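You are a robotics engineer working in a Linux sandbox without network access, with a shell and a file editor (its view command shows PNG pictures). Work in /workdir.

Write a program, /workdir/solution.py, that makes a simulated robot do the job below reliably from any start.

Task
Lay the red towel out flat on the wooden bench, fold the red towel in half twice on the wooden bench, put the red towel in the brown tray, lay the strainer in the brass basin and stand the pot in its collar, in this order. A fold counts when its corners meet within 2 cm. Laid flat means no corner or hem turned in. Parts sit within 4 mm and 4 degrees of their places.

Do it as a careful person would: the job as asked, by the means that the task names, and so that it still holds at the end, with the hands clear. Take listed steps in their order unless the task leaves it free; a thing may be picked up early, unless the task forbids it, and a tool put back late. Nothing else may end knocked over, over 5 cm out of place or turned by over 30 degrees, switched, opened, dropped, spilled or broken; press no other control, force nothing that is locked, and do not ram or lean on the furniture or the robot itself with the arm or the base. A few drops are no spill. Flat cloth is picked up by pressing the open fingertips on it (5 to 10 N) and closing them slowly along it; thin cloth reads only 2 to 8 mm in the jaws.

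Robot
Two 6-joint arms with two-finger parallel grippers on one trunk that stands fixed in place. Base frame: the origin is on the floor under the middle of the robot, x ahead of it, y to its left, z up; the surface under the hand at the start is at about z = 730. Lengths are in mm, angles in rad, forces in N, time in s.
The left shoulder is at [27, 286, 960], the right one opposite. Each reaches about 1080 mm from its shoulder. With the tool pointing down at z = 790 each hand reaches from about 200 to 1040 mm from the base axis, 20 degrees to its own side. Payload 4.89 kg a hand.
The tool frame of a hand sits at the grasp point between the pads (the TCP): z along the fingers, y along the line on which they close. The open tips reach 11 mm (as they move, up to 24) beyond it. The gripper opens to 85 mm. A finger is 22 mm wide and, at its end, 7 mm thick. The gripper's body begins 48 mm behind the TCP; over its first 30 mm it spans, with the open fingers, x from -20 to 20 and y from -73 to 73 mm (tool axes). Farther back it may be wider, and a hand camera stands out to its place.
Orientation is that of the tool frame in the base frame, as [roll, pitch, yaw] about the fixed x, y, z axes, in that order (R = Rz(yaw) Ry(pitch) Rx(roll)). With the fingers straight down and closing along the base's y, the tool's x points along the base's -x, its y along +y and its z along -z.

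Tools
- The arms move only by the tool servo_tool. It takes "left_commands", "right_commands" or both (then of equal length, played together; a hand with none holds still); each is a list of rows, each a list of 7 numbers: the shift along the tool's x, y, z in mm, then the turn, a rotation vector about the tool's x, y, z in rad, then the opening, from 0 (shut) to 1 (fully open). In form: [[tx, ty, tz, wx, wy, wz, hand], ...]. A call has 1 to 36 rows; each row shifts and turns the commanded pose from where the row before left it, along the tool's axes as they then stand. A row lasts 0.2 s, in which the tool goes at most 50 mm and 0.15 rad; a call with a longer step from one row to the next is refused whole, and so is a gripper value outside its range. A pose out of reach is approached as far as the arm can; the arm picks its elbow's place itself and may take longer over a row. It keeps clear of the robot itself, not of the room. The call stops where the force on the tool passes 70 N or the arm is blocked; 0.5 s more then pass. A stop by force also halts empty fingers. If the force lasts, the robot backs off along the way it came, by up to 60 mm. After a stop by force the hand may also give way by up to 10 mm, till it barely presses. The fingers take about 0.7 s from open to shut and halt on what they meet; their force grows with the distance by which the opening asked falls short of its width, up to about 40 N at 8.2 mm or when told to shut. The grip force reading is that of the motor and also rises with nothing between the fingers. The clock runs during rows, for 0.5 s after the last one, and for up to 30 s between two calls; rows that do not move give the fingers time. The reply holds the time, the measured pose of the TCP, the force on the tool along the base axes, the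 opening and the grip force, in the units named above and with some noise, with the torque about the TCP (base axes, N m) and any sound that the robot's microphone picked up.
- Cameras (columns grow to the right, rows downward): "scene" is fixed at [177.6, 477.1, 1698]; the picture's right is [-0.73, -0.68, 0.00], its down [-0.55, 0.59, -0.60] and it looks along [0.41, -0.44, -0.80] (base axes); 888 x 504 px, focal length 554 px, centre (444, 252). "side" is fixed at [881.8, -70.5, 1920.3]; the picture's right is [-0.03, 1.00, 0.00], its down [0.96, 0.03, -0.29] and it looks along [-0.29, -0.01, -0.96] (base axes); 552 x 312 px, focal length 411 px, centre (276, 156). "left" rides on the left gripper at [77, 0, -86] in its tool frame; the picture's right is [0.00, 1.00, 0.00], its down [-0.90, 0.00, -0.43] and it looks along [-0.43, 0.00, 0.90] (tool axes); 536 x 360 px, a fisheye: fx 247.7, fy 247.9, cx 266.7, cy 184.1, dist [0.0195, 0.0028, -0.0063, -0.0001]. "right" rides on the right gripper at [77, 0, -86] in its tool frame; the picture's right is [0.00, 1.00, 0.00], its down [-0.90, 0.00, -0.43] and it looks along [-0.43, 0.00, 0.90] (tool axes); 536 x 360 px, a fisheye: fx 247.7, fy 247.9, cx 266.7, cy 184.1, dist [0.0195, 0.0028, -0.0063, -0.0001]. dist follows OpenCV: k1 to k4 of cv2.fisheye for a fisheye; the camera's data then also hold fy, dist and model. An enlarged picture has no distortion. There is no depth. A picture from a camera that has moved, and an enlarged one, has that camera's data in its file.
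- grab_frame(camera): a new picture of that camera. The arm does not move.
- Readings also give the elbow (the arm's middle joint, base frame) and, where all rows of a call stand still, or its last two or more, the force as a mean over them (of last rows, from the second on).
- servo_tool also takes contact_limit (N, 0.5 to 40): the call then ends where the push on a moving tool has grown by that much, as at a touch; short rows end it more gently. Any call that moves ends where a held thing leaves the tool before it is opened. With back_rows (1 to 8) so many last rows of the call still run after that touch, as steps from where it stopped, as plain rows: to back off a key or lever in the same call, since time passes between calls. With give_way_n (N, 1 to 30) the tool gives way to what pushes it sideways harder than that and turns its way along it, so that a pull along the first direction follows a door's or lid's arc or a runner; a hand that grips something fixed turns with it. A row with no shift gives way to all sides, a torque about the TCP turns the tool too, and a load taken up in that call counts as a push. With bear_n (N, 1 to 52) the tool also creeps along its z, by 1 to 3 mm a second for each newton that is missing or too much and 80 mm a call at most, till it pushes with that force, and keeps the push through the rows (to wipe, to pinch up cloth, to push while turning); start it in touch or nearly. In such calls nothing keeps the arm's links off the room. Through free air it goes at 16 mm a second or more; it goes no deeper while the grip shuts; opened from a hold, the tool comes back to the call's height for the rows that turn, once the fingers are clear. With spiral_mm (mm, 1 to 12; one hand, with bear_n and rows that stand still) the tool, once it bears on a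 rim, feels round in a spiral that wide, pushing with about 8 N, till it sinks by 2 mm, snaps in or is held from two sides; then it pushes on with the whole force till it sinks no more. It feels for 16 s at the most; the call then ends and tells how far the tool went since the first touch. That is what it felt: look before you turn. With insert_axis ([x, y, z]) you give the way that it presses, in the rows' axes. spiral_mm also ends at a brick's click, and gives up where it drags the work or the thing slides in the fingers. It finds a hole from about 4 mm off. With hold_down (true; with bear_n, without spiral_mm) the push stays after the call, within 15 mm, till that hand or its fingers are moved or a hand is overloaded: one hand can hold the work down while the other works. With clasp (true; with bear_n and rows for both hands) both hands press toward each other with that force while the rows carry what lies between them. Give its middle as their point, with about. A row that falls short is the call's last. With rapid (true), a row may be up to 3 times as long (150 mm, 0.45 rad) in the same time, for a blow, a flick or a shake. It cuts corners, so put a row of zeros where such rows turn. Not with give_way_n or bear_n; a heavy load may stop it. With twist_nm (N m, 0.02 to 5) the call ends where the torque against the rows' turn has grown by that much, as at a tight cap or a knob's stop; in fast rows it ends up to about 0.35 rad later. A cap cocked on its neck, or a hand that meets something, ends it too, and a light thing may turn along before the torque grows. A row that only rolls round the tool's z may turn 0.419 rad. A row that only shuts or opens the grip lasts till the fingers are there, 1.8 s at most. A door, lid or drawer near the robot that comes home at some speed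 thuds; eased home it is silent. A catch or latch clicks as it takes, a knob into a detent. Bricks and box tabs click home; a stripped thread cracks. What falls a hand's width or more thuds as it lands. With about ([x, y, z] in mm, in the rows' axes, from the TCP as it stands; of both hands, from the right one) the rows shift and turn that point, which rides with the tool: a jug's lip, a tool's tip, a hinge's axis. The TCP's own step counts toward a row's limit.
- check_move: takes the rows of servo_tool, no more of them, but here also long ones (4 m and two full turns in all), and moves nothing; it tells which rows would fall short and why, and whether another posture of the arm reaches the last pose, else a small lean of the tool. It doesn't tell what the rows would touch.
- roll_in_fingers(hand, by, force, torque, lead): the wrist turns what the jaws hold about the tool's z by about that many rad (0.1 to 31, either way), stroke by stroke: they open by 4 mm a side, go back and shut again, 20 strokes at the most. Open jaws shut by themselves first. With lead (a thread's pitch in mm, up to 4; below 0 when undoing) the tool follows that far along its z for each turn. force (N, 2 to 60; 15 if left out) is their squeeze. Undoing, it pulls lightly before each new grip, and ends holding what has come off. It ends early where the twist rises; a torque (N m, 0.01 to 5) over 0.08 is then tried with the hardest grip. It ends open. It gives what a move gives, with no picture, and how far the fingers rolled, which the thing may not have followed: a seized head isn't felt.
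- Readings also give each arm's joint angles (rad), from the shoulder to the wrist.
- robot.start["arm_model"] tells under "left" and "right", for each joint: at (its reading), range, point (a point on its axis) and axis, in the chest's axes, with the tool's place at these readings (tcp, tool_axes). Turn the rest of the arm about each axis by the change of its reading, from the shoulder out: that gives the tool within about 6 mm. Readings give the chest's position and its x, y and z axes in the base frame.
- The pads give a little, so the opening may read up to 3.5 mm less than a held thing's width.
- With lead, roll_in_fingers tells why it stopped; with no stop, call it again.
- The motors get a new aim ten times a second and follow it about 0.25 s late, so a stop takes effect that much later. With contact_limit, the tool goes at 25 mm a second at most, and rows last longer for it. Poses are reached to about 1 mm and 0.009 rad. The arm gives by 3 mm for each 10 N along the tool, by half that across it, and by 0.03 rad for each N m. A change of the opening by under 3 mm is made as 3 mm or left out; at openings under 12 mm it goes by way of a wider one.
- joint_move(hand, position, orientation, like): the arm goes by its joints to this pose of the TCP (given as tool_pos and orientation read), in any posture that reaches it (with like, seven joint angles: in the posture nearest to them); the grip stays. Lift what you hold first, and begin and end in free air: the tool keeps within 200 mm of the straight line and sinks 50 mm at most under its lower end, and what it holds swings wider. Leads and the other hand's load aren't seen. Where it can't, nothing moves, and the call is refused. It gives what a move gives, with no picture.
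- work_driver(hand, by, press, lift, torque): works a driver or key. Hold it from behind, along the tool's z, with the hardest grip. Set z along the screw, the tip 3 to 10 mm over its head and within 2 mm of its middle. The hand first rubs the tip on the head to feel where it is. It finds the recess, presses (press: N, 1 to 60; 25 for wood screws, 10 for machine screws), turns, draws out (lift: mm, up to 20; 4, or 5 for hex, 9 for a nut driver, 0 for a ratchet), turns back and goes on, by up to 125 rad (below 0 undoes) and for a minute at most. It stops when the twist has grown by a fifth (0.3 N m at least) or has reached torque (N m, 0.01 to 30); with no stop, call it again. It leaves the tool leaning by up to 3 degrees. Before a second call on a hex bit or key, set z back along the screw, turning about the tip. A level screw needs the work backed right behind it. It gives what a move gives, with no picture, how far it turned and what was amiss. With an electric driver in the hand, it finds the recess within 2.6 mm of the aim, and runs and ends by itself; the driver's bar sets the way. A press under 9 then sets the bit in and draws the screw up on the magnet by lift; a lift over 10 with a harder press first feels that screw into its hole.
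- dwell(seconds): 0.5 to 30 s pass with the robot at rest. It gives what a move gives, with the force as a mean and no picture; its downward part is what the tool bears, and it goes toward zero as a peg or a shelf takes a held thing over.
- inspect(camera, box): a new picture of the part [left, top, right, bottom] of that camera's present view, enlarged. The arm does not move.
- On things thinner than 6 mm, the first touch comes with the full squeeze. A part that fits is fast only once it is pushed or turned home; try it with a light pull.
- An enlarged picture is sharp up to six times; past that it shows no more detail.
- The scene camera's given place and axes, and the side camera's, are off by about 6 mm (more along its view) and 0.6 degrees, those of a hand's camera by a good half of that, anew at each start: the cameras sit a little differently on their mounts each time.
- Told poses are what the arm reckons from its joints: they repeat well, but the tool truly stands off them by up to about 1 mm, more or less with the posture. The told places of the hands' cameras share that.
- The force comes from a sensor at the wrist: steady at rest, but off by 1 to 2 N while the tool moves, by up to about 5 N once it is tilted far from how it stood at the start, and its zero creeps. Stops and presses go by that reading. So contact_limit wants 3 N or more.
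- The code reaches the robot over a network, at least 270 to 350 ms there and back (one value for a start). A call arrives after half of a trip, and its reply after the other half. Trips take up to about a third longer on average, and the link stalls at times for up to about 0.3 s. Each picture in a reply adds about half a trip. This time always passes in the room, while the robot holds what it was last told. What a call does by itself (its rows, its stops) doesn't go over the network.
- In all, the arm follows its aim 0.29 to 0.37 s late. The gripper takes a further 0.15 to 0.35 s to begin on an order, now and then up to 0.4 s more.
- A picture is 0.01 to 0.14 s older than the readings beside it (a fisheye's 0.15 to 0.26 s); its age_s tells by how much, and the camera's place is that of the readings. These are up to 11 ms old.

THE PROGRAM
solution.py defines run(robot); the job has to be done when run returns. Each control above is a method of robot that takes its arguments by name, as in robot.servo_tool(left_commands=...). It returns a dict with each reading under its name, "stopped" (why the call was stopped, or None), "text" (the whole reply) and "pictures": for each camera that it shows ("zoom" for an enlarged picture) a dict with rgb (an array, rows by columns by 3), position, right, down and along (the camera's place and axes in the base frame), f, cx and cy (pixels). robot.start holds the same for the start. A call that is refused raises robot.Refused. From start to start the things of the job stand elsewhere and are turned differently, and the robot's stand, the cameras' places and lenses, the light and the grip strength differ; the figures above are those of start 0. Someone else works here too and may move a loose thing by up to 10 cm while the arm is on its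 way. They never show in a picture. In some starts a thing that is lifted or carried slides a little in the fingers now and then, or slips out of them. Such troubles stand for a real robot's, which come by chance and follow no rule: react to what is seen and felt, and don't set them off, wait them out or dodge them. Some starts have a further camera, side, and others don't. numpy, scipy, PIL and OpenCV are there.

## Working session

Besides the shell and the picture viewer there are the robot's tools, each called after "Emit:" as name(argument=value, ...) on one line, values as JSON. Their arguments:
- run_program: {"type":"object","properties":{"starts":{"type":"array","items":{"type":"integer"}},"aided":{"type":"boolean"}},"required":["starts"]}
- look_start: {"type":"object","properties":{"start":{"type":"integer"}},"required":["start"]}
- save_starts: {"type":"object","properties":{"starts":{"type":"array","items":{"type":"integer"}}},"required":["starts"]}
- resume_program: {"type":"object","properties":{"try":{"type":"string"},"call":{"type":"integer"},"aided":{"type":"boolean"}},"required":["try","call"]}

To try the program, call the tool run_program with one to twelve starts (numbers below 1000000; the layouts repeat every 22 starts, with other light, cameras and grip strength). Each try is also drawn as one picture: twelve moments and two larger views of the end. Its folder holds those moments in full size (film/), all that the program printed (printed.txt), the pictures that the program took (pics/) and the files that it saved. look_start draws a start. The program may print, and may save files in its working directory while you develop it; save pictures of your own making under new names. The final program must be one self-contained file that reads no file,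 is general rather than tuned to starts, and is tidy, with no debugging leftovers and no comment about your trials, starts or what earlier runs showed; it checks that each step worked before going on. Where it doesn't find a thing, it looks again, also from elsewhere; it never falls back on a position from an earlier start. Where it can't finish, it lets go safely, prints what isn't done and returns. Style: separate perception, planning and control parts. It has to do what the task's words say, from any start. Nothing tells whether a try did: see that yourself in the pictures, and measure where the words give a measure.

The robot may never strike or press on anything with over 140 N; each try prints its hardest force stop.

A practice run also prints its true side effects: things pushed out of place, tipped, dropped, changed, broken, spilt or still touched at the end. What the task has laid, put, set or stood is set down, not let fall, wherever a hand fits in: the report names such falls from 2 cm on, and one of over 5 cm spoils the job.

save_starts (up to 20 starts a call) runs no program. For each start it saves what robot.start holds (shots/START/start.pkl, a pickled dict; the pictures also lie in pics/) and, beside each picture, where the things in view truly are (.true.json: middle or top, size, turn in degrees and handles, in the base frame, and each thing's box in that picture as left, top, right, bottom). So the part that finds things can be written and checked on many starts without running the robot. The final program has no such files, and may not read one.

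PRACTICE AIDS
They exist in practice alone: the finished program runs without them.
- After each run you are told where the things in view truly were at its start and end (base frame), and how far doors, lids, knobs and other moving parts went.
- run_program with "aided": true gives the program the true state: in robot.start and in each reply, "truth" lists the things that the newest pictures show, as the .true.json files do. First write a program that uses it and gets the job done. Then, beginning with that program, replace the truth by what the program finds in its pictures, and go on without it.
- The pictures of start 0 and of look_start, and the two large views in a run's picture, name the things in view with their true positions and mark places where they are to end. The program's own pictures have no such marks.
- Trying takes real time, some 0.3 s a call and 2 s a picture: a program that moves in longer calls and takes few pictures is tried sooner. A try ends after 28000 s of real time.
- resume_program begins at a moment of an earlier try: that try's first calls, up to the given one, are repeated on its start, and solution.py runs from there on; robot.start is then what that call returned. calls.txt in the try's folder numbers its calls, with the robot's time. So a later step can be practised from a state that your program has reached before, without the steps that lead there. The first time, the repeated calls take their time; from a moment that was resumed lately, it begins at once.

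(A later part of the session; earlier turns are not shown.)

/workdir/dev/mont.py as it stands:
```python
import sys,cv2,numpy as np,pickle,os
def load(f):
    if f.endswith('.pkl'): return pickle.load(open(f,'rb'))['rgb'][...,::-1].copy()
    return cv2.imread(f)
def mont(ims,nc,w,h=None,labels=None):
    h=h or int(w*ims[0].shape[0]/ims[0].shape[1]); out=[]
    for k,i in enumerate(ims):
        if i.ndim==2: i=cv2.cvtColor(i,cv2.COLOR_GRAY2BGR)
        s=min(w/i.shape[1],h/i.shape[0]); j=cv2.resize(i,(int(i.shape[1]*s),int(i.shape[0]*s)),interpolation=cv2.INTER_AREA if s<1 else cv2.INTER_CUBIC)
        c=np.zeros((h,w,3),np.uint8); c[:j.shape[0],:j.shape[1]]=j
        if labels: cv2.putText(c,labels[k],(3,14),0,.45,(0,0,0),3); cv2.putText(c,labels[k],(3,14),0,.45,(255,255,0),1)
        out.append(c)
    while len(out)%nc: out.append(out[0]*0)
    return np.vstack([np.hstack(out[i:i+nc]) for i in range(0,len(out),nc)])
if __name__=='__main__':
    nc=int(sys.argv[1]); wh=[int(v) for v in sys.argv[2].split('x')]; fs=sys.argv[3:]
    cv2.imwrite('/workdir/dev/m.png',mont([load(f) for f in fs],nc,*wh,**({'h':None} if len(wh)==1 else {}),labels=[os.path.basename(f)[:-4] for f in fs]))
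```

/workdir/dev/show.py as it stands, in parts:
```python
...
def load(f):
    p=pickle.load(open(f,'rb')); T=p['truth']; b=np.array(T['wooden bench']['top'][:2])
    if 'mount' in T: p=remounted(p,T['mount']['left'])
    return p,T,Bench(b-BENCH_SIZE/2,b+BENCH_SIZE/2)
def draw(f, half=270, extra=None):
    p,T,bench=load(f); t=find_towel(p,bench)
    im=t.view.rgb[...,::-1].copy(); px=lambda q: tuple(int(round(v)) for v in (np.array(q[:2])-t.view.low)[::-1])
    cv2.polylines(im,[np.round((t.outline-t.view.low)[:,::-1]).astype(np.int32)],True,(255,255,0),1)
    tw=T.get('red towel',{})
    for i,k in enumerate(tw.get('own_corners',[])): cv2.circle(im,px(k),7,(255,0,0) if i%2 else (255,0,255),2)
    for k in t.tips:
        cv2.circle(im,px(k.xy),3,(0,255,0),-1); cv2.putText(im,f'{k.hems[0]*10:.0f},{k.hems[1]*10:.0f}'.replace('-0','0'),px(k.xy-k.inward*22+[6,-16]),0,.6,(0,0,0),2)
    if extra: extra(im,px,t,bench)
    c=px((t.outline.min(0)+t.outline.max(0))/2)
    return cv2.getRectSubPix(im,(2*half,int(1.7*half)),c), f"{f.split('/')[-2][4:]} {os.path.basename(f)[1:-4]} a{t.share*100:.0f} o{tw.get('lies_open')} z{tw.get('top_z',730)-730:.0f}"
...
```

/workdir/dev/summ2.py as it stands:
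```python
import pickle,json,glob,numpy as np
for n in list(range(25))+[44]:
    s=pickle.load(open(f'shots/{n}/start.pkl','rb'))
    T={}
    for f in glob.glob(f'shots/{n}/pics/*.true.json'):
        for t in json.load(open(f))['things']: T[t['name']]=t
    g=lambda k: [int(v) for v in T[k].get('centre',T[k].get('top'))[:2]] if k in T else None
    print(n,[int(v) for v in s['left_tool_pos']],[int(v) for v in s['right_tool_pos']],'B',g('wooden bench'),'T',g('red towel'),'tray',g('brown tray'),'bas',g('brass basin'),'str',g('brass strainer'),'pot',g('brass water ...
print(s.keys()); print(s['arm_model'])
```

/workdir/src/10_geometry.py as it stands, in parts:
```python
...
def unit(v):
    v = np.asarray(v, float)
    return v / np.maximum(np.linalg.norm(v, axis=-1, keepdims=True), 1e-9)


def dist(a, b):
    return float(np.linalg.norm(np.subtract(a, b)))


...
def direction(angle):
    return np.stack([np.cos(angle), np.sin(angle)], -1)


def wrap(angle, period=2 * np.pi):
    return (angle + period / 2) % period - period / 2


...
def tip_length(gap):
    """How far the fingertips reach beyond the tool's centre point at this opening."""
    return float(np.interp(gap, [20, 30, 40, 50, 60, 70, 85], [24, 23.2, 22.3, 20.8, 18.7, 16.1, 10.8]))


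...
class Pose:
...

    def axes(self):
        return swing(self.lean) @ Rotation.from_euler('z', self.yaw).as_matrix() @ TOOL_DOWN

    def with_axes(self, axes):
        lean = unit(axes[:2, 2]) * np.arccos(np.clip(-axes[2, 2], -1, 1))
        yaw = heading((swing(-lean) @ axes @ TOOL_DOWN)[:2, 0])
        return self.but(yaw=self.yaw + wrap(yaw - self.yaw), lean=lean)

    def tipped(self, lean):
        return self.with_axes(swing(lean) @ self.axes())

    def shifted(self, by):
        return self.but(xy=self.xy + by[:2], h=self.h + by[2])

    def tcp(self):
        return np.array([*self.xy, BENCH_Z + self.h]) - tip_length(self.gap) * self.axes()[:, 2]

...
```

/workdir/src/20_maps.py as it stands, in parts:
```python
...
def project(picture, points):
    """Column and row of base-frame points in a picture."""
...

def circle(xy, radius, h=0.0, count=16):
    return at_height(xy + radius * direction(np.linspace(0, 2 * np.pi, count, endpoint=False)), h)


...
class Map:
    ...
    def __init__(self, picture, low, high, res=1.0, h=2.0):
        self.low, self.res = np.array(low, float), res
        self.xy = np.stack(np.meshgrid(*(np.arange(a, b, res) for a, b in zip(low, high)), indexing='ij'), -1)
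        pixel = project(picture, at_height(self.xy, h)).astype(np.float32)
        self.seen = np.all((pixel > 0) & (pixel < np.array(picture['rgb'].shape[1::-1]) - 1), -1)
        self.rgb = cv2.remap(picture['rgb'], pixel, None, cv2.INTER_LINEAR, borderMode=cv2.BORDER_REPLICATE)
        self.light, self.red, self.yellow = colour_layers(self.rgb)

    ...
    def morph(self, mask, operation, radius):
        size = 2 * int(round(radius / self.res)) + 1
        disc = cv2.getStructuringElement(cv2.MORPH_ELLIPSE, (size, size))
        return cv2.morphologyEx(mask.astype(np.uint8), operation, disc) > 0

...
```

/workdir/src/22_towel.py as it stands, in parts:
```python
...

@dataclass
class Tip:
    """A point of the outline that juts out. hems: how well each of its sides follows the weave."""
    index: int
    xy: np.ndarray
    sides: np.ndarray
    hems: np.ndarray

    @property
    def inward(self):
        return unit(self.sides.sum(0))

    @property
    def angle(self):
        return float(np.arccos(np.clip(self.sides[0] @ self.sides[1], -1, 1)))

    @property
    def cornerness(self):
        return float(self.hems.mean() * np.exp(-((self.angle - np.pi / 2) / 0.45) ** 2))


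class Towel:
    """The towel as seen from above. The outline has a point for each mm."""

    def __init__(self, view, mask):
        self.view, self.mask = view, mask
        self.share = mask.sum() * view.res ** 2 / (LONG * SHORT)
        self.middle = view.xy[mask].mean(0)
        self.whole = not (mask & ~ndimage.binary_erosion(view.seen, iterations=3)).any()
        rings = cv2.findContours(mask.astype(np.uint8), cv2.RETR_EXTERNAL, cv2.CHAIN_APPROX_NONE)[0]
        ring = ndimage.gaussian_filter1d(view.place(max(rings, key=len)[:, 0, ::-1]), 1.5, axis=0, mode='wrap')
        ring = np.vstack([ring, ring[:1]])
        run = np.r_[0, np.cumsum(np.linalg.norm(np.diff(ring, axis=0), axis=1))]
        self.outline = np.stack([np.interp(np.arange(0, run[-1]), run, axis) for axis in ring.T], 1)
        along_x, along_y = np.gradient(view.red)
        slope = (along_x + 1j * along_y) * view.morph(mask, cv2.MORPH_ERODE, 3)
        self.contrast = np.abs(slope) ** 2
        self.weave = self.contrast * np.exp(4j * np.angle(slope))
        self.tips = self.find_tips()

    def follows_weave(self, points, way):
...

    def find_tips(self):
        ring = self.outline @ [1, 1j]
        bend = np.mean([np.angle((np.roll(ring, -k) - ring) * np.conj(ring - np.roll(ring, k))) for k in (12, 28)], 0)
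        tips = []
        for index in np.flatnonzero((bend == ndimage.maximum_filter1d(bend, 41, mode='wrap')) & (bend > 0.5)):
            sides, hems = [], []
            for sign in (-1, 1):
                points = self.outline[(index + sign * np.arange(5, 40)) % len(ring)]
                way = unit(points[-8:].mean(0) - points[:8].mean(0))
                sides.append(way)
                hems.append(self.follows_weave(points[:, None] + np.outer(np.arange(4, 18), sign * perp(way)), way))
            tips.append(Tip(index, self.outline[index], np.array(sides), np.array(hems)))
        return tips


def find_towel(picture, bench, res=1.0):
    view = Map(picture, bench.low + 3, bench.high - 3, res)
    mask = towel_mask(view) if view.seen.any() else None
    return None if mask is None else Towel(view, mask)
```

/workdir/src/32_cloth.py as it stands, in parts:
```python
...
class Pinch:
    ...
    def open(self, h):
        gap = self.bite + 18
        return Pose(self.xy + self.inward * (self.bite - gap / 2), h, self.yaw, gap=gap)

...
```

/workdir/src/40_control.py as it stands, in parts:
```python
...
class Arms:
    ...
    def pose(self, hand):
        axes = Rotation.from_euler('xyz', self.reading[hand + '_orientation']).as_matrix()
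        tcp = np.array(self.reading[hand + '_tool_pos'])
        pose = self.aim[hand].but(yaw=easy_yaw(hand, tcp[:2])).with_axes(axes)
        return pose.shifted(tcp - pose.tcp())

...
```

View /workdir/dev/m.png

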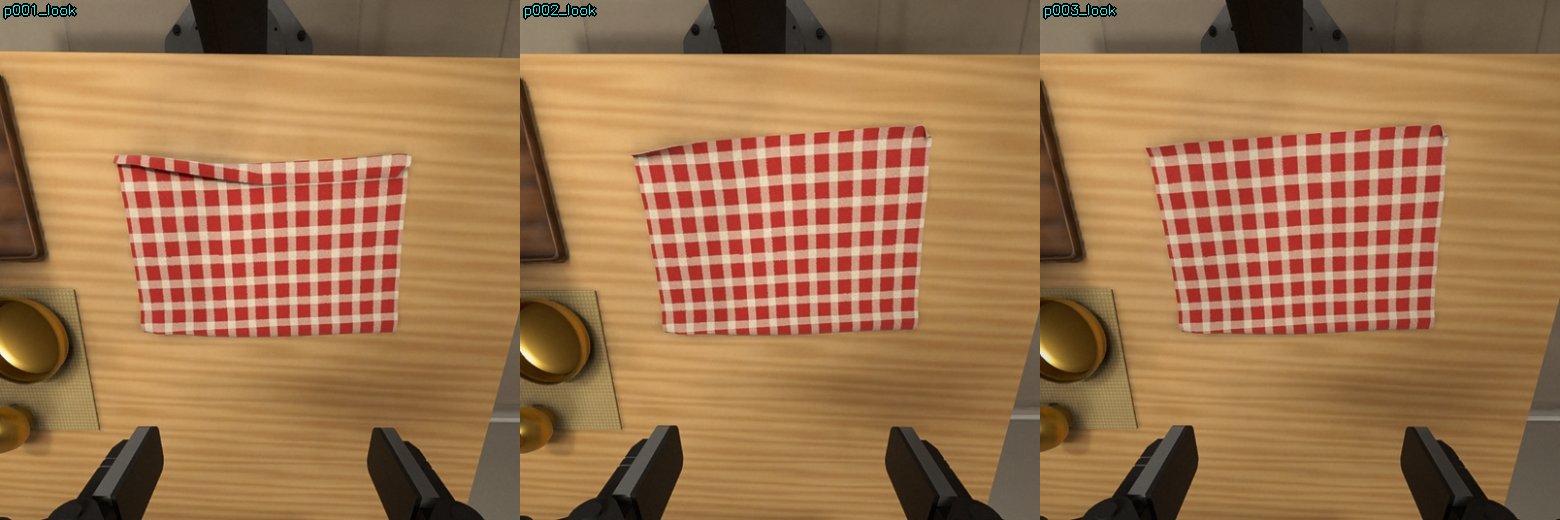

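```bash
cd /workdir && cat > dev/t_sheet.py <<'E'
import sys; sys.argv, args = sys.argv[:1], sys.argv[1:]
exec(open('/workdir/dev/show.py').read().split("if __name__")[0])
CHECK=31.0
def woven(towel, way):
    view=towel.view; inner=view.morph(towel.mask, cv2.MORPH_ERODE, 3)
    def terms(xy):
        x,y=np.moveaxis((xy-towel.middle)/200,-1,0)
        return np.stack([x**i*y**j for i in range(4) for j in range(4-i)][1:],-1)
    red=np.where(inner, view.red-view.red[inner].mean(),0)[::3,::3]; xy=view.xy[::3,::3]; inner=inner[::3,::3]
    k=2*np.pi/CHECK
    wave=ndimage.gaussian_filter(red*np.exp(-1j*k*(xy@way)),5)*inner
    A=[];b=[]
    for axis in (0,1):
        st=(np.roll(wave,-1,axis)*np.conj(wave))[inner]; w=np.abs(st)
        A.append((terms(np.roll(xy,-1,axis)[inner])-terms(xy[inner]))*w[:,None]); b.append(np.angle(st)/k*w)
    co=np.linalg.lstsq(np.vstack(A),np.concatenate(b),rcond=None)[0]
    u=xy@way+terms(xy)@co
    rest=ndimage.gaussian_filter(red*np.exp(-1j*k*u),7); m=rest[inner].sum()
    coh=abs((red*np.exp(-1j*k*u)).sum())/np.abs(red).sum()
    u=u+(np.angle(m)+np.angle(rest/m))/k
    return ndimage.map_coordinates(u,((towel.outline-view.low)/3).T,order=1),coh
for f in args:
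    p,T,bench=load(f); t=find_towel(p,bench)
    if t.share<.72: continue
    th=np.angle(t.weave.sum())/4; r=[]
    for way in (direction(th),direction(th+np.pi/2)):
        u,coh=woven(t,way); lo,hi=np.percentile(u,[4,96]); d=t.outline@way; l2,h2=np.percentile(d,[4,96])
        r.append(f'n={(hi-lo)/CHECK:5.2f} ph {wrap(lo/CHECK,1):5.2f} {wrap(hi/CHECK,1):5.2f} mm {h2-l2:.0f} coh {coh:.2f}')
    print(f[5:-4].ljust(24),f'{t.share:.2f}',T['red towel']['lies_open'],*r,sep=' | ')
E
python3 dev/t_sheet.py runs/019_*/p*.pkl runs/022*/p*.pkl; python3 dev/show.py 5 390 $(python3 dev/t_sheet.py runs/019_*/p*.pkl | awk '{print "runs/"$1".pkl"}')
```

```text
019_start0/p006_hem      | 0.95 | 0.95 | n= 8.83 ph  0.28  0.12 mm 287 coh 0.49 | n=12.31 ph  0.19 -0.50 mm 412 coh 0.49
019_start0/p007_hem      | 0.85 | 0.85 | n= 7.95 ph  0.27  0.23 mm 259 coh 0.42 | n=12.32 ph  0.19 -0.49 mm 412 coh 0.49
019_start0/p008_hem      | 0.84 | 0.84 | n= 7.79 ph -0.19 -0.40 mm 248 coh 0.45 | n=12.34 ph  0.15  0.49 mm 415 coh 0.49
019_start0/p009_hem      | 0.85 | 0.83 | n= 7.93 ph  0.31  0.25 mm 248 coh 0.44 | n=12.33 ph  0.19 -0.48 mm 412 coh 0.50
019_start0/p010_hem      | 0.85 | 0.84 | n= 7.67 ph -0.08 -0.41 mm 251 coh 0.48 | n=12.32 ph  0.19 -0.49 mm 413 coh 0.49
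019_start10/p005_hem     | 1.00 | 0.99 | n= 8.82 ph  0.28  0.10 mm 295 coh 0.49 | n=12.32 ph  0.48 -0.20 mm 411 coh 0.49
019_start10/p006_hem     | 0.94 | 0.92 | n= 8.34 ph -0.13  0.21 mm 277 coh 0.49 | n=12.32 ph  0.48 -0.19 mm 414 coh 0.49
019_start17/p010_hem     | 0.85 | 0.83 | n= 8.82 ph  0.30  0.12 mm 291 coh 0.42 | n=12.18 ph  0.46 -0.36 mm 383 coh 0.40
019_start4/p005_hem      | 0.76 | 0.77 | n= 7.71 ph  0.01 -0.28 mm 252 coh 0.48 | n=12.35 ph  0.47 -0.18 mm 400 coh 0.48
019_start4/p006_hem      | 0.95 | 0.97 | n= 8.79 ph  0.30  0.09 mm 287 coh 0.50 | n=12.31 ph  0.48 -0.21 mm 406 coh 0.51
022_start0/p001_look     | 0.85 | 0.85 | n= 7.96 ph  0.27  0.23 mm 259 coh 0.42 | n=12.31 ph  0.20 -0.49 mm 412 coh 0.49
022_start0/p002_look     | 0.93 | 0.92 | n= 8.33 ph -0.13  0.20 mm 276 coh 0.49 | n=12.31 ph  0.19 -0.50 mm 412 coh 0.49
022_start0/p003_look     | 0.93 | 0.92 | n= 8.35 ph -0.14  0.21 mm 276 coh 0.49 | n=12.31 ph  0.20 -0.49 mm 413 coh 0.49
```

View /workdir/dev/m.png

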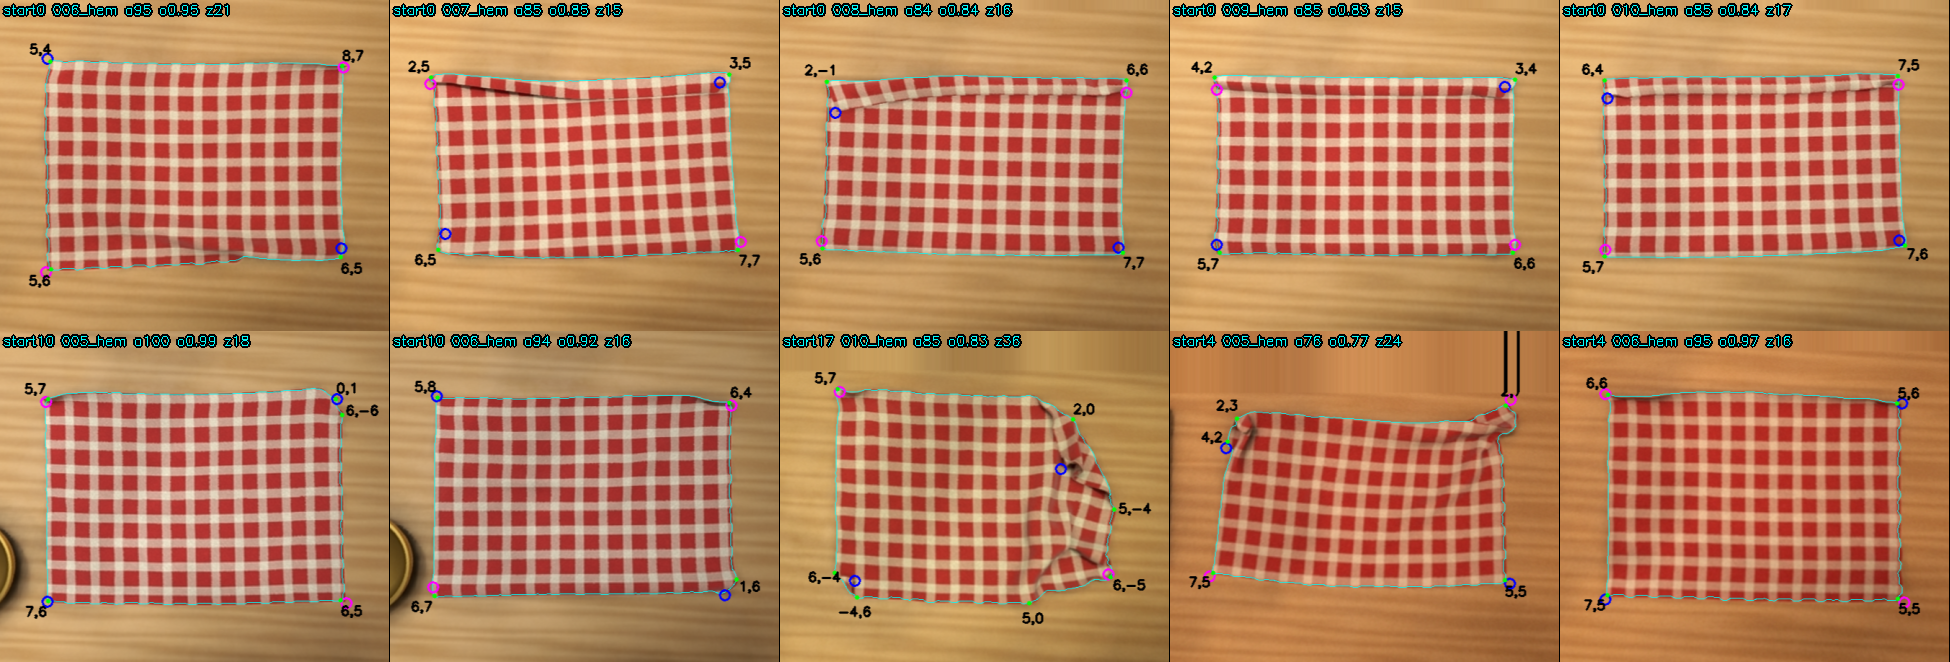

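```bash
cd /workdir && ls -d runs/019* runs/018*; python3 dev/show.py 7 280 $(for d in runs/019_*; do ls $d/p*.pkl | grep -E 'ends|hem' | head -7; done)
```

```text
runs/018_start0
runs/018_start10
runs/018_start17
runs/018_start2
runs/018_start3
runs/018_start4
runs/018_start5
runs/018_start7
runs/019_start0
runs/019_start10
runs/019_start17
runs/019_start2
runs/019_start3
runs/019_start4
runs/019_start5
runs/019_start7
```

View /workdir/dev/m.png

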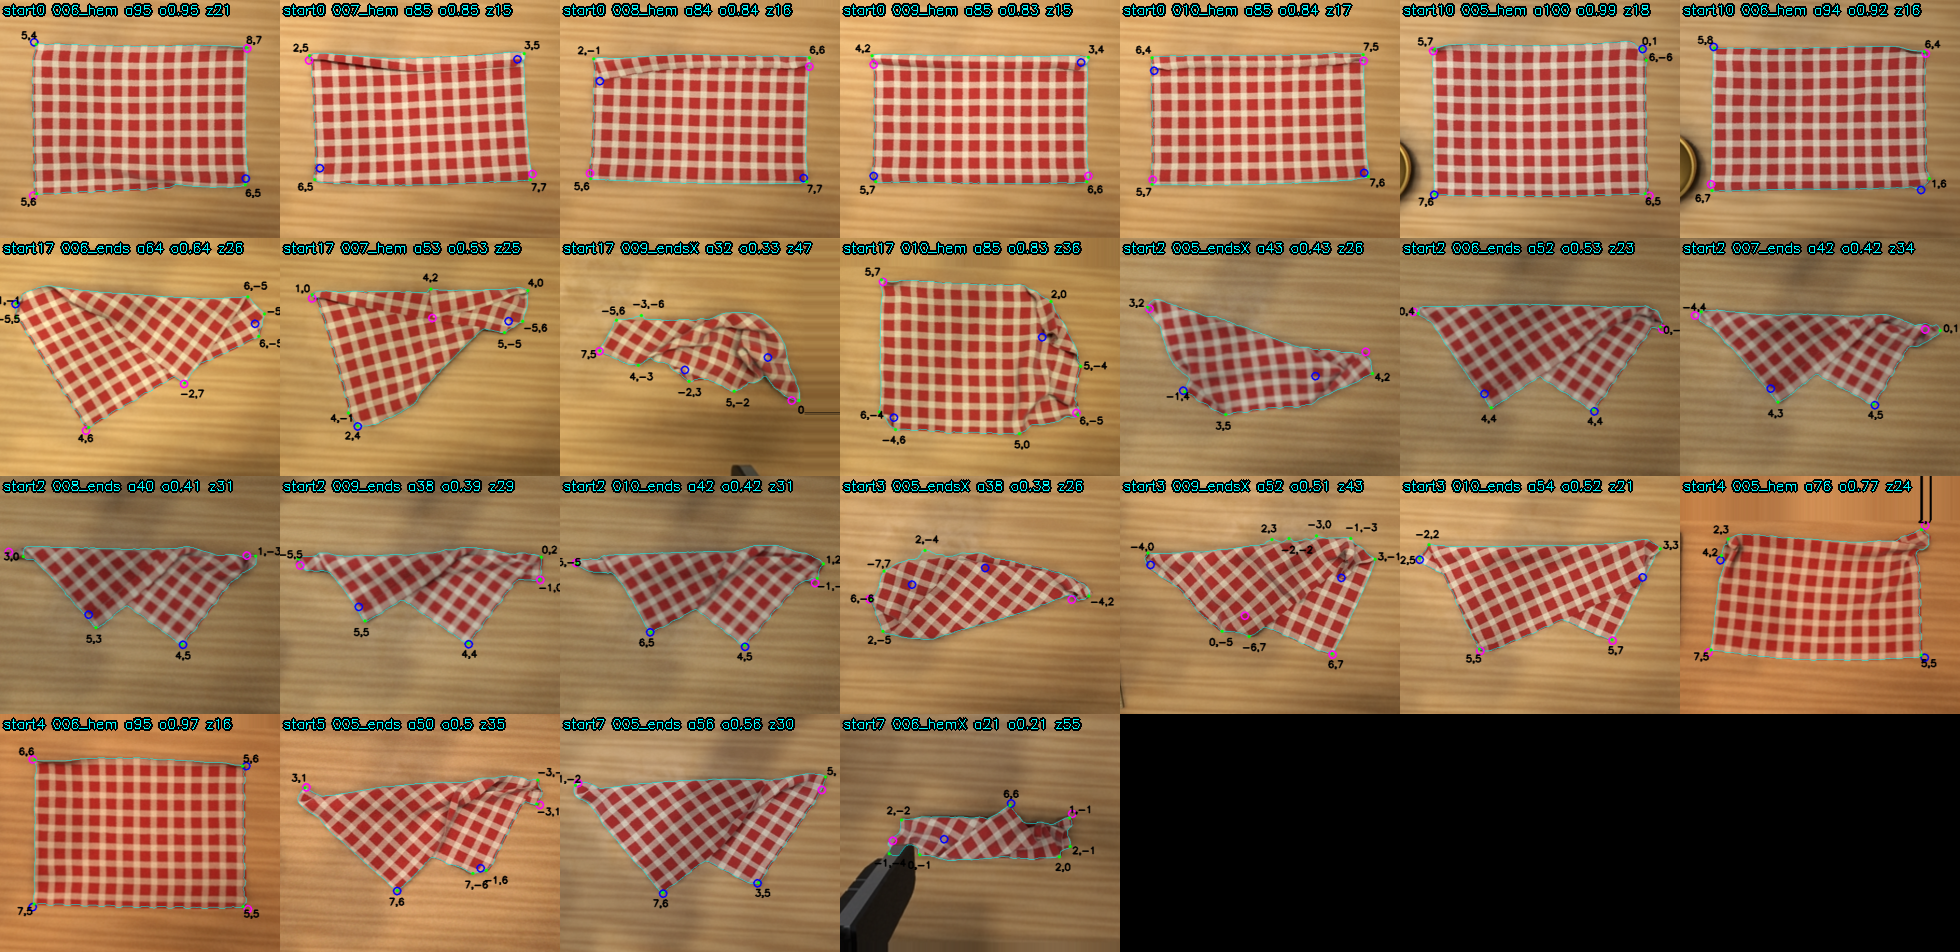

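```bash
cd /workdir && cat dev/e12.py; echo; cat dev/e11.py; python3 dev/summ2.py | head -30
```

```text
def run(robot):
    a = Arms(robot)
    pic('left', [157, 10, 377, 210], 's'); K = corners()[:, :2]
    W = np.array([600., 0])
    def look(tag):
        a.go({'left': eye_pose(W, 500), 'right': Pose(W+[-50, -400], 250)}); pic('left', [157, 10, 377, 210], tag); print(tag, corners().astype(int).tolist(), SPY.truth['red towel']['top_z'])
    def pinch(G, bite, gap):
        P = {h: Pose(xy+u*(bite-gap/2), 50, yaw, gap=gap) for h, (xy, u, yaw) in G.items()}
        a.go(P); D = a.press(P, 8)
        a.go(Leg(D), Leg({h: D[h].but(gap=0, xy=xy+u*bite) for h, (xy, u, yaw) in G.items()}, rows=8))
        print('gap', [a.opening(h) for h in G], [a.force(h) for h in G]); return a.poses(G)
    def fold(P, u, L, top, lean, hend):
        legs = []
        for s in np.linspace(0, 1, 13)[1:]:
            x = L*(0.6*(1-np.cos(np.pi*s))/2+0.4*s)
            legs.append(Leg({h: p.but(xy=p.xy+u*x, h=top*np.sin(np.pi*s)+hend*s, lean=-u*lean*max(0, 2*s-1)) for h, p in P.items()}))
        a.go(*legs[:6])
        for h in P: pic(h, [167, 110, 367, 300], 'top')
        a.go(*legs[6:])
        for h in P: pic(h, [167, 110, 367, 300], 'end')
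        E = a.poses(P)
        a.go(Leg(alter(E, gap=20), rows=3), {h: p.but(gap=20).shifted(-60*p.axes()[:, 2]) for h, p in E.items()})
    e = unit(K[1]-K[0]); u = facing(perp(e), [1, 0])
    P = pinch({'left': (K[0]+e*4, u, yaw_for(u, -1.5)), 'right': (K[1]-e*4, u, yaw_for(u, 1.5))}, 27, 42)
    fold(P, u, 300-27-12, 105, .6, 12)
    look('fold1')
    K = corners()[:, :2]; e = unit(K[1]-K[0]); u = facing(perp(e), [1, 0])
    P = pinch({'left': (K[0]-u*72, e, yaw_for(e, 0))}, 40, 60)
    fold(P, e, 400-40-15, 140, .6, 18)
    look('fold2')
    a.go({'left': eye_pose(W+[-130, -100], 230).tipped((.7, 0))}); pic('left', [147, 30, 387, 220], 'side')

def run(robot):
    a = Arms(robot); T = a.truth
    names = ['brass basin', 'brass strainer', 'brass water pot']
    C = lambda n: np.array(T[n]['centre'])
    def st(tag, box=None):
        a.pic('right', box, tag); print('   ', [(T[n]['centre'], T[n]['tilt']) for n in names])
    c = C(names[1]); P = Pose(c[:2], 130, 0, gap=78)
    a.go({'right': P}, {'right': P.but(h=30)}, {'right': P.but(h=12), 'step': 10}, {'right': P.but(h=10, gap=57), 'rows': 3})
    robot.servo_tool(right_commands=[[0]*7]*2); a.gap['right'] = 0; a.note(robot.dwell(seconds=.5))
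    P = a.pose('right'); h0 = P.h
    a.go({'right': P.but(h=h0+48), 'step': 20}, {'right': P.but(h=h0+48), 'rows': 3}); st('sin')
    b = C(names[0])
    a.go({'right': P.but(h=h0+48, xy=b[:2])}); st('sover')
    a.go({'right': P.but(h=h0+24, xy=b[:2]), 'step': 3}, contact_limit=5); st('sdown')
    a.go({'right': a.pose('right').but(gap=75, h=a.pose('right').h+9), 'rows': 3}, {'right': eye_pose(b, 290)}); st('sdone', [187, 20, 347, 180])
    c = C(names[2]); P = Pose(c[:2], 150, 0, gap=85)
    a.go({'right': P}, {'right': P.but(h=92), 'step': 20}, {'right': P.but(h=84, gap=54), 'rows': 4})
    robot.servo_tool(right_commands=[[0]*7]*2); a.gap['right'] = 0; a.note(robot.dwell(seconds=.5))
    P = a.pose('right'); h0 = P.h; st('pgrip')
    a.go({'right': P.but(h=h0+56), 'step': 20}, {'right': P.but(h=h0+56), 'rows': 3}); st('pin')
    b = C(names[1])
    a.go({'right': P.but(h=h0+56, xy=b[:2])}); st('pover')
    a.go({'right': P.but(h=h0+24, xy=b[:2]), 'step': 3}, contact_limit=5); st('pdown')
    a.go({'right': a.pose('right').but(gap=75, h=a.pose('right').h+9), 'rows': 3}, {'right': eye_pose(b, 330)}); st('pdone', [187, 20, 347, 180])
0 [581, 152, 1004] [378, -630, 1019] B [728, -120] T [654, 333] tray [451, -402] bas [680, -301] str [707, -528] pot [827, -356] [0, 0, 0]
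1 [546, 123, 984] [517, -431, 1087] B [728, -270] T [614, 176] tray [455, -458] bas [698, -500] str [824, -709] pot [838, -556] [0, 0, 0]
2 [607, 106, 1036] [321, -707, 1010] B [678, -270] T [581, 140] tray [416, -580] bas [656, -464] str [655, -636] pot [812, -636] [0, 0, 0]
3 [555, 77, 1066] [341, -701, 1014] B [678, -270] T [548, 148] tray [410, -521] bas [643, -453] str [672, -623] pot [804, -517] [0, 0, 0]
4 [506, 313, 1089] [686, -211, 1012] B [828, -20] T [759, 406] tray [549, -268] bas [783, -236] str [791, -408] pot [932, -419] [0, 0, 0]
5 [585, 176, 1055] [649, -371, 1038] B [628, -170] T [515, 289] tray [355, -435] bas [586, -349] str [646, -577] pot [743, -405] [0, 0, 0]
6 [551, 100, 1006] [368, -703, 1028] B [678, -270] T [550, 152] tray [420, -506] bas [657, -364] str [648, -606] pot [810, -588] [0, 0, 0]
7 [472, -35, 1002] [479, -543, 1020] B [628, -370] T [537, 93] tray [343, -623] bas [590, -547] str [601, -719] pot [723, -694] [0, 0, 0]
8 [589, 121, 1065] [570, -498, 1009] B [678, -270] T [627, 179] tray [401, -517] bas [622, -408] str [714, -660] pot [821, -514] [0, 0, 9]
9 [643, 70, 990] [339, -694, 1033] B [728, -270] T [589, 153] tray [451, -518] bas [705, -394] str [690, -613] pot [826, -633] [0, 0, 0]
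10 [523, 199, 1073] [511, -353, 1072] B [678, -170] T [560, 224] tray [404, -455] bas [641, -263] str [698, -571] pot [798, -407] [5, 0, 0]
11 [557, 48, 1050] [340, -741, 1001] B [678, -320] T [530, 144] tray [418, -618] bas [637, -505] str [643, -744] pot [758, -595] [0, 0, 0]
12 [559, 36, 1020] [331, -728, 985] B [728, -320] T [595, 97] tray [456, -517] bas [679, -539] str [680, -711] pot [834, -720] [0, 0, 0]
13 [560, -18, 1005] [416, -858, 989] B [678, -320] T [591, 122] tray [399, -509] bas [655, -453] str [634, -756] pot [774, -618] [0, 4, 0]
14 [473, -39, 1008] [318, -734, 986] B [628, -320] T [494, 95] tray [362, -573] bas [592, -478] str [586, -686] pot [744, -608] [0, 0, 0]
15 [557, 55, 1023] [642, -479, 1052] B [678, -270] T [558, 185] tray [399, -504] bas [629, -437] str [658, -650] pot [813, -542] [0, 0, 13]
16 [649, 132, 1001] [635, -390, 1091] B [678, -170] T [547, 225] tray [419, -445] bas [645, -373] str [640, -529] pot [827, -474] [0, 0, 13]
17 [557, 60, 1027] [555, -477, 1075] B [728, -270] T [575, 161] tray [453, -531] bas [701, -401] str [707, -705] pot [872, -617] [0, 4, 11]
18 [560, 0, 1078] [536, -592, 1004] B [628, -270] T [496, 198] tray [374, -524] bas [606, -479] str [604, -651] pot [742, -665] [0, 0, 0]
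19 [560, 30, 1076] [162, -778, 1003] B [678, -370] T [622, 61] tray [391, -663] bas [657, -512] str [628, -723] pot [787, -681] [0, 0, 0]
20 [645, 37, 1013] [611, -520, 1066] B [628, -320] T [521, 123] tray [371, -543] bas [591, -486] str [617, -677] pot [779, -635] [0, 0, 13]
21 [550, 105, 1055] [351, -681, 984] B [728, -220] T [590, 205] tray [448, -450] bas [704, -419] str [717, -655] pot [860, -576] [0, 0, 0]
22 [559, 227, 1002] [661, -272, 1048] B [728, -120] T [654, 333] tray [451, -402] bas [680, -301] str [707, -528] pot [827, -356] [0, 0, 0]
23 [556, 64, 1079] [366, -709, 1047] B [728, -270] T [614, 176] tray [455, -458] bas [698, -500] str [824, -709] pot [838, -556] [0, 0, 0]
24 [557, 59, 1071] [550, -533, 1059] B [678, -270] T [581, 140] tray [416, -580] bas [656, -464] str [655, -636] pot [812, -636] [0, 0, 0]
44 [699, 319, 1027] [605, -348, 1000] B [728, -120] T [654, 334] tray [451, -402] bas [680, -301] str [707, -528] pot [827, -356] [0, 0, 0]
dict_keys(['stopped', 'text', 'time', 'left_tool_pos', 'left_orientation', 'left_wrist_force', 'left_ft_torque', 'left_finger_gap', 'left_grip_force', 'left_joint angles', 'left_elbow', 'right_tool_pos', 'right_orientation', 'right_wrist_force', 'right_ft_torque', 'right_finger_gap', 'right_grip_force', 'right_joint angles', 'right_elbow', 'chest position', 'chest axes', 'pictures', 'arm_model'])
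{'left': {'at': [-0.05288, 0.36582, 0.0, 1.43012, 1.79507, 1.57132, -0.05219], 'range': [[-2.96706, 2.96706], [-1.65806, 1.95477], [0.0, 0.0], [0.03491, 2.86234], [-1.15192, 4.76475], [-2.96706, 2.96706], [-3.05433, 3.05433]], 'point': [[60.0, 420.0, 0.0], [67.3, 282.2, 0.0], [67.3, 282.2, 0.0], [212.2, 421.0, 396.9], [593.7, 441.2, 309.4], [600.4, 314.4, 309.4], [700.2, 319.7, 209.3]], 'axis': [[0.0, 0.0, -1.0], [-0.0528, 0.9986, 0.0], [0.0, 0.0, 0.0], [-0.0528, 0.9986, 0.0], [0.0528, -0.9986, 0.0], [0.9986, 0.0528, -0.0009], [0.0009, -0.0005, 1.0]], 'slides': [False, False, False, False, False, False, False], 'tcp': [700.1, 319.8, 67.3], 'tool_axes': [[-1.0, -0.0007, 0.0009], [-0.0007, 1.0, 0.0005], [-0.0009, 0.0005, -1.0]]}, 'right': {'at': [-0.11572, 0.15551, 0.0, 1.77186, 1.92684, 1.57115, -0.11572], 'range': [[-2.96706, 2.96706], [-1.65806, 1.95477], [0.0, 0.0], [0.03491, 2.86234], [-1.15192, 4.76475], [-2.96706, 2.96706], [-3.05433, 3.05433]], 'point': [[60.0, -420.0, 0.0], [75.9, -282.9, 0.0], [75.9, -282.9, 0.0], [126.2, -420.7, 419.9], [491.1, -463.1, 283.0], [505.7, -336.9, 283.0], [605.0, -348.5, 183.0]], 'axis': [[0.0, 0.0, 1.0], [0.1155, 0.9933, 0.0], [0.0, 0.0, 0.0], [0.1155, 0.9933, 0.0], [-0.1155, -0.9933, 0.0], [-0.9933, 0.1155, 0.0005], [-0.0005, -0.0004, -1.0]], 'slides': [False, False, False, False, False, False, False], 'tcp': [605.0, -348.6, 40.9], 'tool_axes': [[-1.0, 0.0, 0.0005], [0.0, 1.0, -0.0004], [-0.0005, -0.0004, -1.0]]}}
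```

```bash
cd /workdir && python3 - <<'E'
import re
# geometry / maps
s=open('src/20_maps.py').read()
s=s.replace('''def circle(xy, radius''','''def clear_of_fingers(picture, pose):
    """The pixels of a hand camera's picture that its own gripper does not hide."""
    clear = np.ones(picture['rgb'].shape[:2], np.uint8)
    pad, tip = pose.gap / 2, tip_length(pose.gap)
    for box in (((-14, pad - 3, tip + 3), (14, pad + 11, tip - 22)),
                ((-16, pad - 3, tip - 16), (16, pad + 20, tip - 45)),
                ((-23, pad - 9, tip - 38), (23, pad + 36, -45)),
                ((-23, 0, -45), (23, 75, -60))):
        points = np.stack(np.meshgrid(*np.linspace(*box, 4).T), -1).reshape(-1, 3)
        for side in (1, -1):
            pixels = project(picture, pose.tcp() + points * [1, side, 1] @ pose.axes().T)
            cv2.fillConvexPoly(clear, cv2.convexHull(np.clip(pixels, -2e4, 2e4).astype(np.int32)), 0)
    return clear


def sees(picture, pixels):
    clear = picture.get('clear', np.ones(picture['rgb'].shape[:2], np.uint8))
    return ndimage.map_coordinates(clear, np.moveaxis(pixels[..., ::-1], -1, 0), order=0) > 0


def circle(xy, radius''')
s=s.replace("self.seen = np.all((pixel > 0) & (pixel < np.array(picture['rgb'].shape[1::-1]) - 1), -1)","self.seen = sees(picture, pixel)")
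open('src/20_maps.py','w').write(s)

s=open('src/22_towel.py').read()
s=s.replace('''    def find_tips(self):''','''    def axes(self):
        """The two ways in which the checks run, the one nearer to x first."""
        return direction(np.angle(self.weave.sum()) / 4 + np.array([0, np.pi / 2]))

    def corners(self):
        """Where the sides of an oblong outline meet, by [low or high end] of each of the axes."""
        axes, corners = self.axes(), np.zeros((2, 2, 2))
        for ends in np.ndindex(2, 2):
            outward = axes * (2 * np.array(ends)[:, None] - 1)
            points = self.outline @ outward.T
            inside = points[np.argmax(points.sum(1))] - points
            sides = [(inside[:, 1 - k] >= inside[:, k]) & (inside[:, 1 - k] < 50) for k in (0, 1)]
            corners[ends] = [np.median(points[side, k]) for k, side in enumerate(sides)] @ outward
        return corners

    def find_tips(self):''')
s=s.replace('''def find_towel(''','''@dataclass
class Flap:
    """A place of the outline beyond which depth mm of cloth are missing: turned in, over or under."""
    xy: np.ndarray
    outward: np.ndarray
    depth: float


class Sheet:
    """A towel that lies mostly open. Counting its checks tells which part of the cloth each outline point is."""
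    CHECK = 33.5
    CHECKS = np.array([8.82, 12.32])
    HEM_PHASE = np.array([0.28, 0.19])

    def __init__(self, towel):
        self.towel = towel
        counted = sorted(((*self.count_checks(way), way) for way in towel.axes()), key=lambda item: np.ptp(item[0]))
        counts, regular, self.axes = map(np.array, zip(*counted))
        self.size = self.CHECKS * self.CHECK
        self.cloth = self.CHECK * np.stack(list(map(self.from_hem, counts, self.CHECKS, self.HEM_PHASE)), 1)
        self.regular = regular.min() > 0.33 and all(np.ptp(self.cloth, axis=0) < self.size + 35)
        self.flaps = self.find_flaps()
        self.worst = max((flap.depth for flap in self.flaps), default=0.0)

    def count_checks(self, way):
        """The running number of checks along way at each outline point, and how regular they are."""
        towel, view, turn = self.towel, self.towel.view, 2j * np.pi
        xy, red, inner = (layer[::3, ::3] for layer in (view.xy, view.red, view.morph(towel.mask, cv2.MORPH_ERODE, 3)))
        red = (red - red[inner].mean()) * inner
        x, y = np.moveaxis((xy - towel.middle) / 200, -1, 0)
        warps = np.stack([x ** i * y ** j for i in range(4) for j in range(4 - i)][1:], -1)
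        count = xy @ way / self.CHECK
        wave = ndimage.gaussian_filter(red * np.exp(-turn * count), 5) * inner
        steps = np.concatenate([(np.roll(wave, 1, axis) * wave.conj())[inner] for axis in (0, 1)])
        terms = np.concatenate([(np.roll(warps, 1, axis) - warps)[inner] for axis in (0, 1)])
        fit = np.linalg.lstsq(terms * abs(steps)[:, None], np.angle(steps) * abs(steps), rcond=None)[0]
        count += warps @ fit / (2 * np.pi)
        wave = red * np.exp(-turn * count)
        count += (np.angle(wave.sum()) + np.angle(ndimage.gaussian_filter(wave, 7) / wave.sum())) / (2 * np.pi)
        cells = (towel.outline - view.low).T / (3 * view.res)
        return ndimage.map_coordinates(count, cells, order=1, mode='nearest'), abs(wave.sum()) / abs(red).sum()

    @staticmethod
    def from_hem(counts, total, phase):
        """The counts from the place where the first hem must be, whichever way round the pattern lies."""
        hems = (np.floor(counts.min()) + np.arange(-5, 4)[:, None] + [phase, -(phase + total) % 1]).reshape(-1, 1)
        beyond = np.maximum(hems - counts, counts - hems - total)
        return counts - hems[np.argmax((abs(beyond) < 0.07).sum(1) - (beyond > 0.12).sum(1))]

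    def flap_at(self, place):
        """The cloth that is missing between the outline and this place on the towel's rim."""
        nearest = np.argmin(np.linalg.norm(self.cloth - place, axis=1))
        depth = -cv2.pointPolygonTest(self.cloth.astype(np.float32), tuple(map(float, place)), True)
        normal = unit(np.trunc(2.001 * (place / self.size - 0.5)))
        outward = unit(max(depth, 0) * unit(place - self.cloth[nearest]) + 4 * normal)
        return Flap(self.towel.outline[nearest], outward @ self.axes, depth)

    def find_flaps(self):
        corners = self.size * [[0, 0], [0, 1], [1, 1], [1, 0], [0, 0]]
        rim = np.vstack([np.linspace(a, b, 30, endpoint=False) for a, b in zip(corners, corners[1:])])
        flaps = []
        for flap in sorted(map(self.flap_at, rim), key=lambda flap: -flap.depth):
            if flap.depth > 6 and all(dist(flap.xy, other.xy) > max(45, other.depth) for other in flaps):
                flaps.append(flap)
        return flaps


def read_sheet(towel):
    sheet = Sheet(towel) if towel.share > 0.72 else None
    return sheet if sheet and sheet.regular else None


def find_towel(''')
open('src/22_towel.py','w').write(s)

s=open('dev/show.py').read()
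s=s.replace("    if extra: extra","""    sh=read_sheet(t)
    if sh:
        for fl in sh.flaps: cv2.arrowedLine(im,px(fl.xy-fl.outward*(fl.depth+14)),px(fl.xy+fl.outward*fl.depth),(255,255,255),2); cv2.putText(im,f'{fl.depth:.0f}',px(fl.xy+fl.outward*(fl.depth+14)+[6,-10]),0,.7,(255,0,0),2)
    if extra: extra""")
s=s.replace("    for k in t.tips:","    for k in t.tips*(t.share<.72):")
open('dev/show.py','w').write(s)
E
sed -i 's/t.tips\*(t.share<.72)/(t.tips if t.share<.72 else [])/' dev/show.py
time python3 dev/show.py 4 480 runs/019_start0/p00[6-9]*.pkl runs/019_start10/p00[56]*.pkl runs/019_start17/p010*.pkl runs/019_start4/p00[56]*.pkl runs/022*/p00[23]*.pkl runs/021*/p005*.pkl
```

```text
real	0m6.759s
user	0m8.474s
sys	0m0.552s
```

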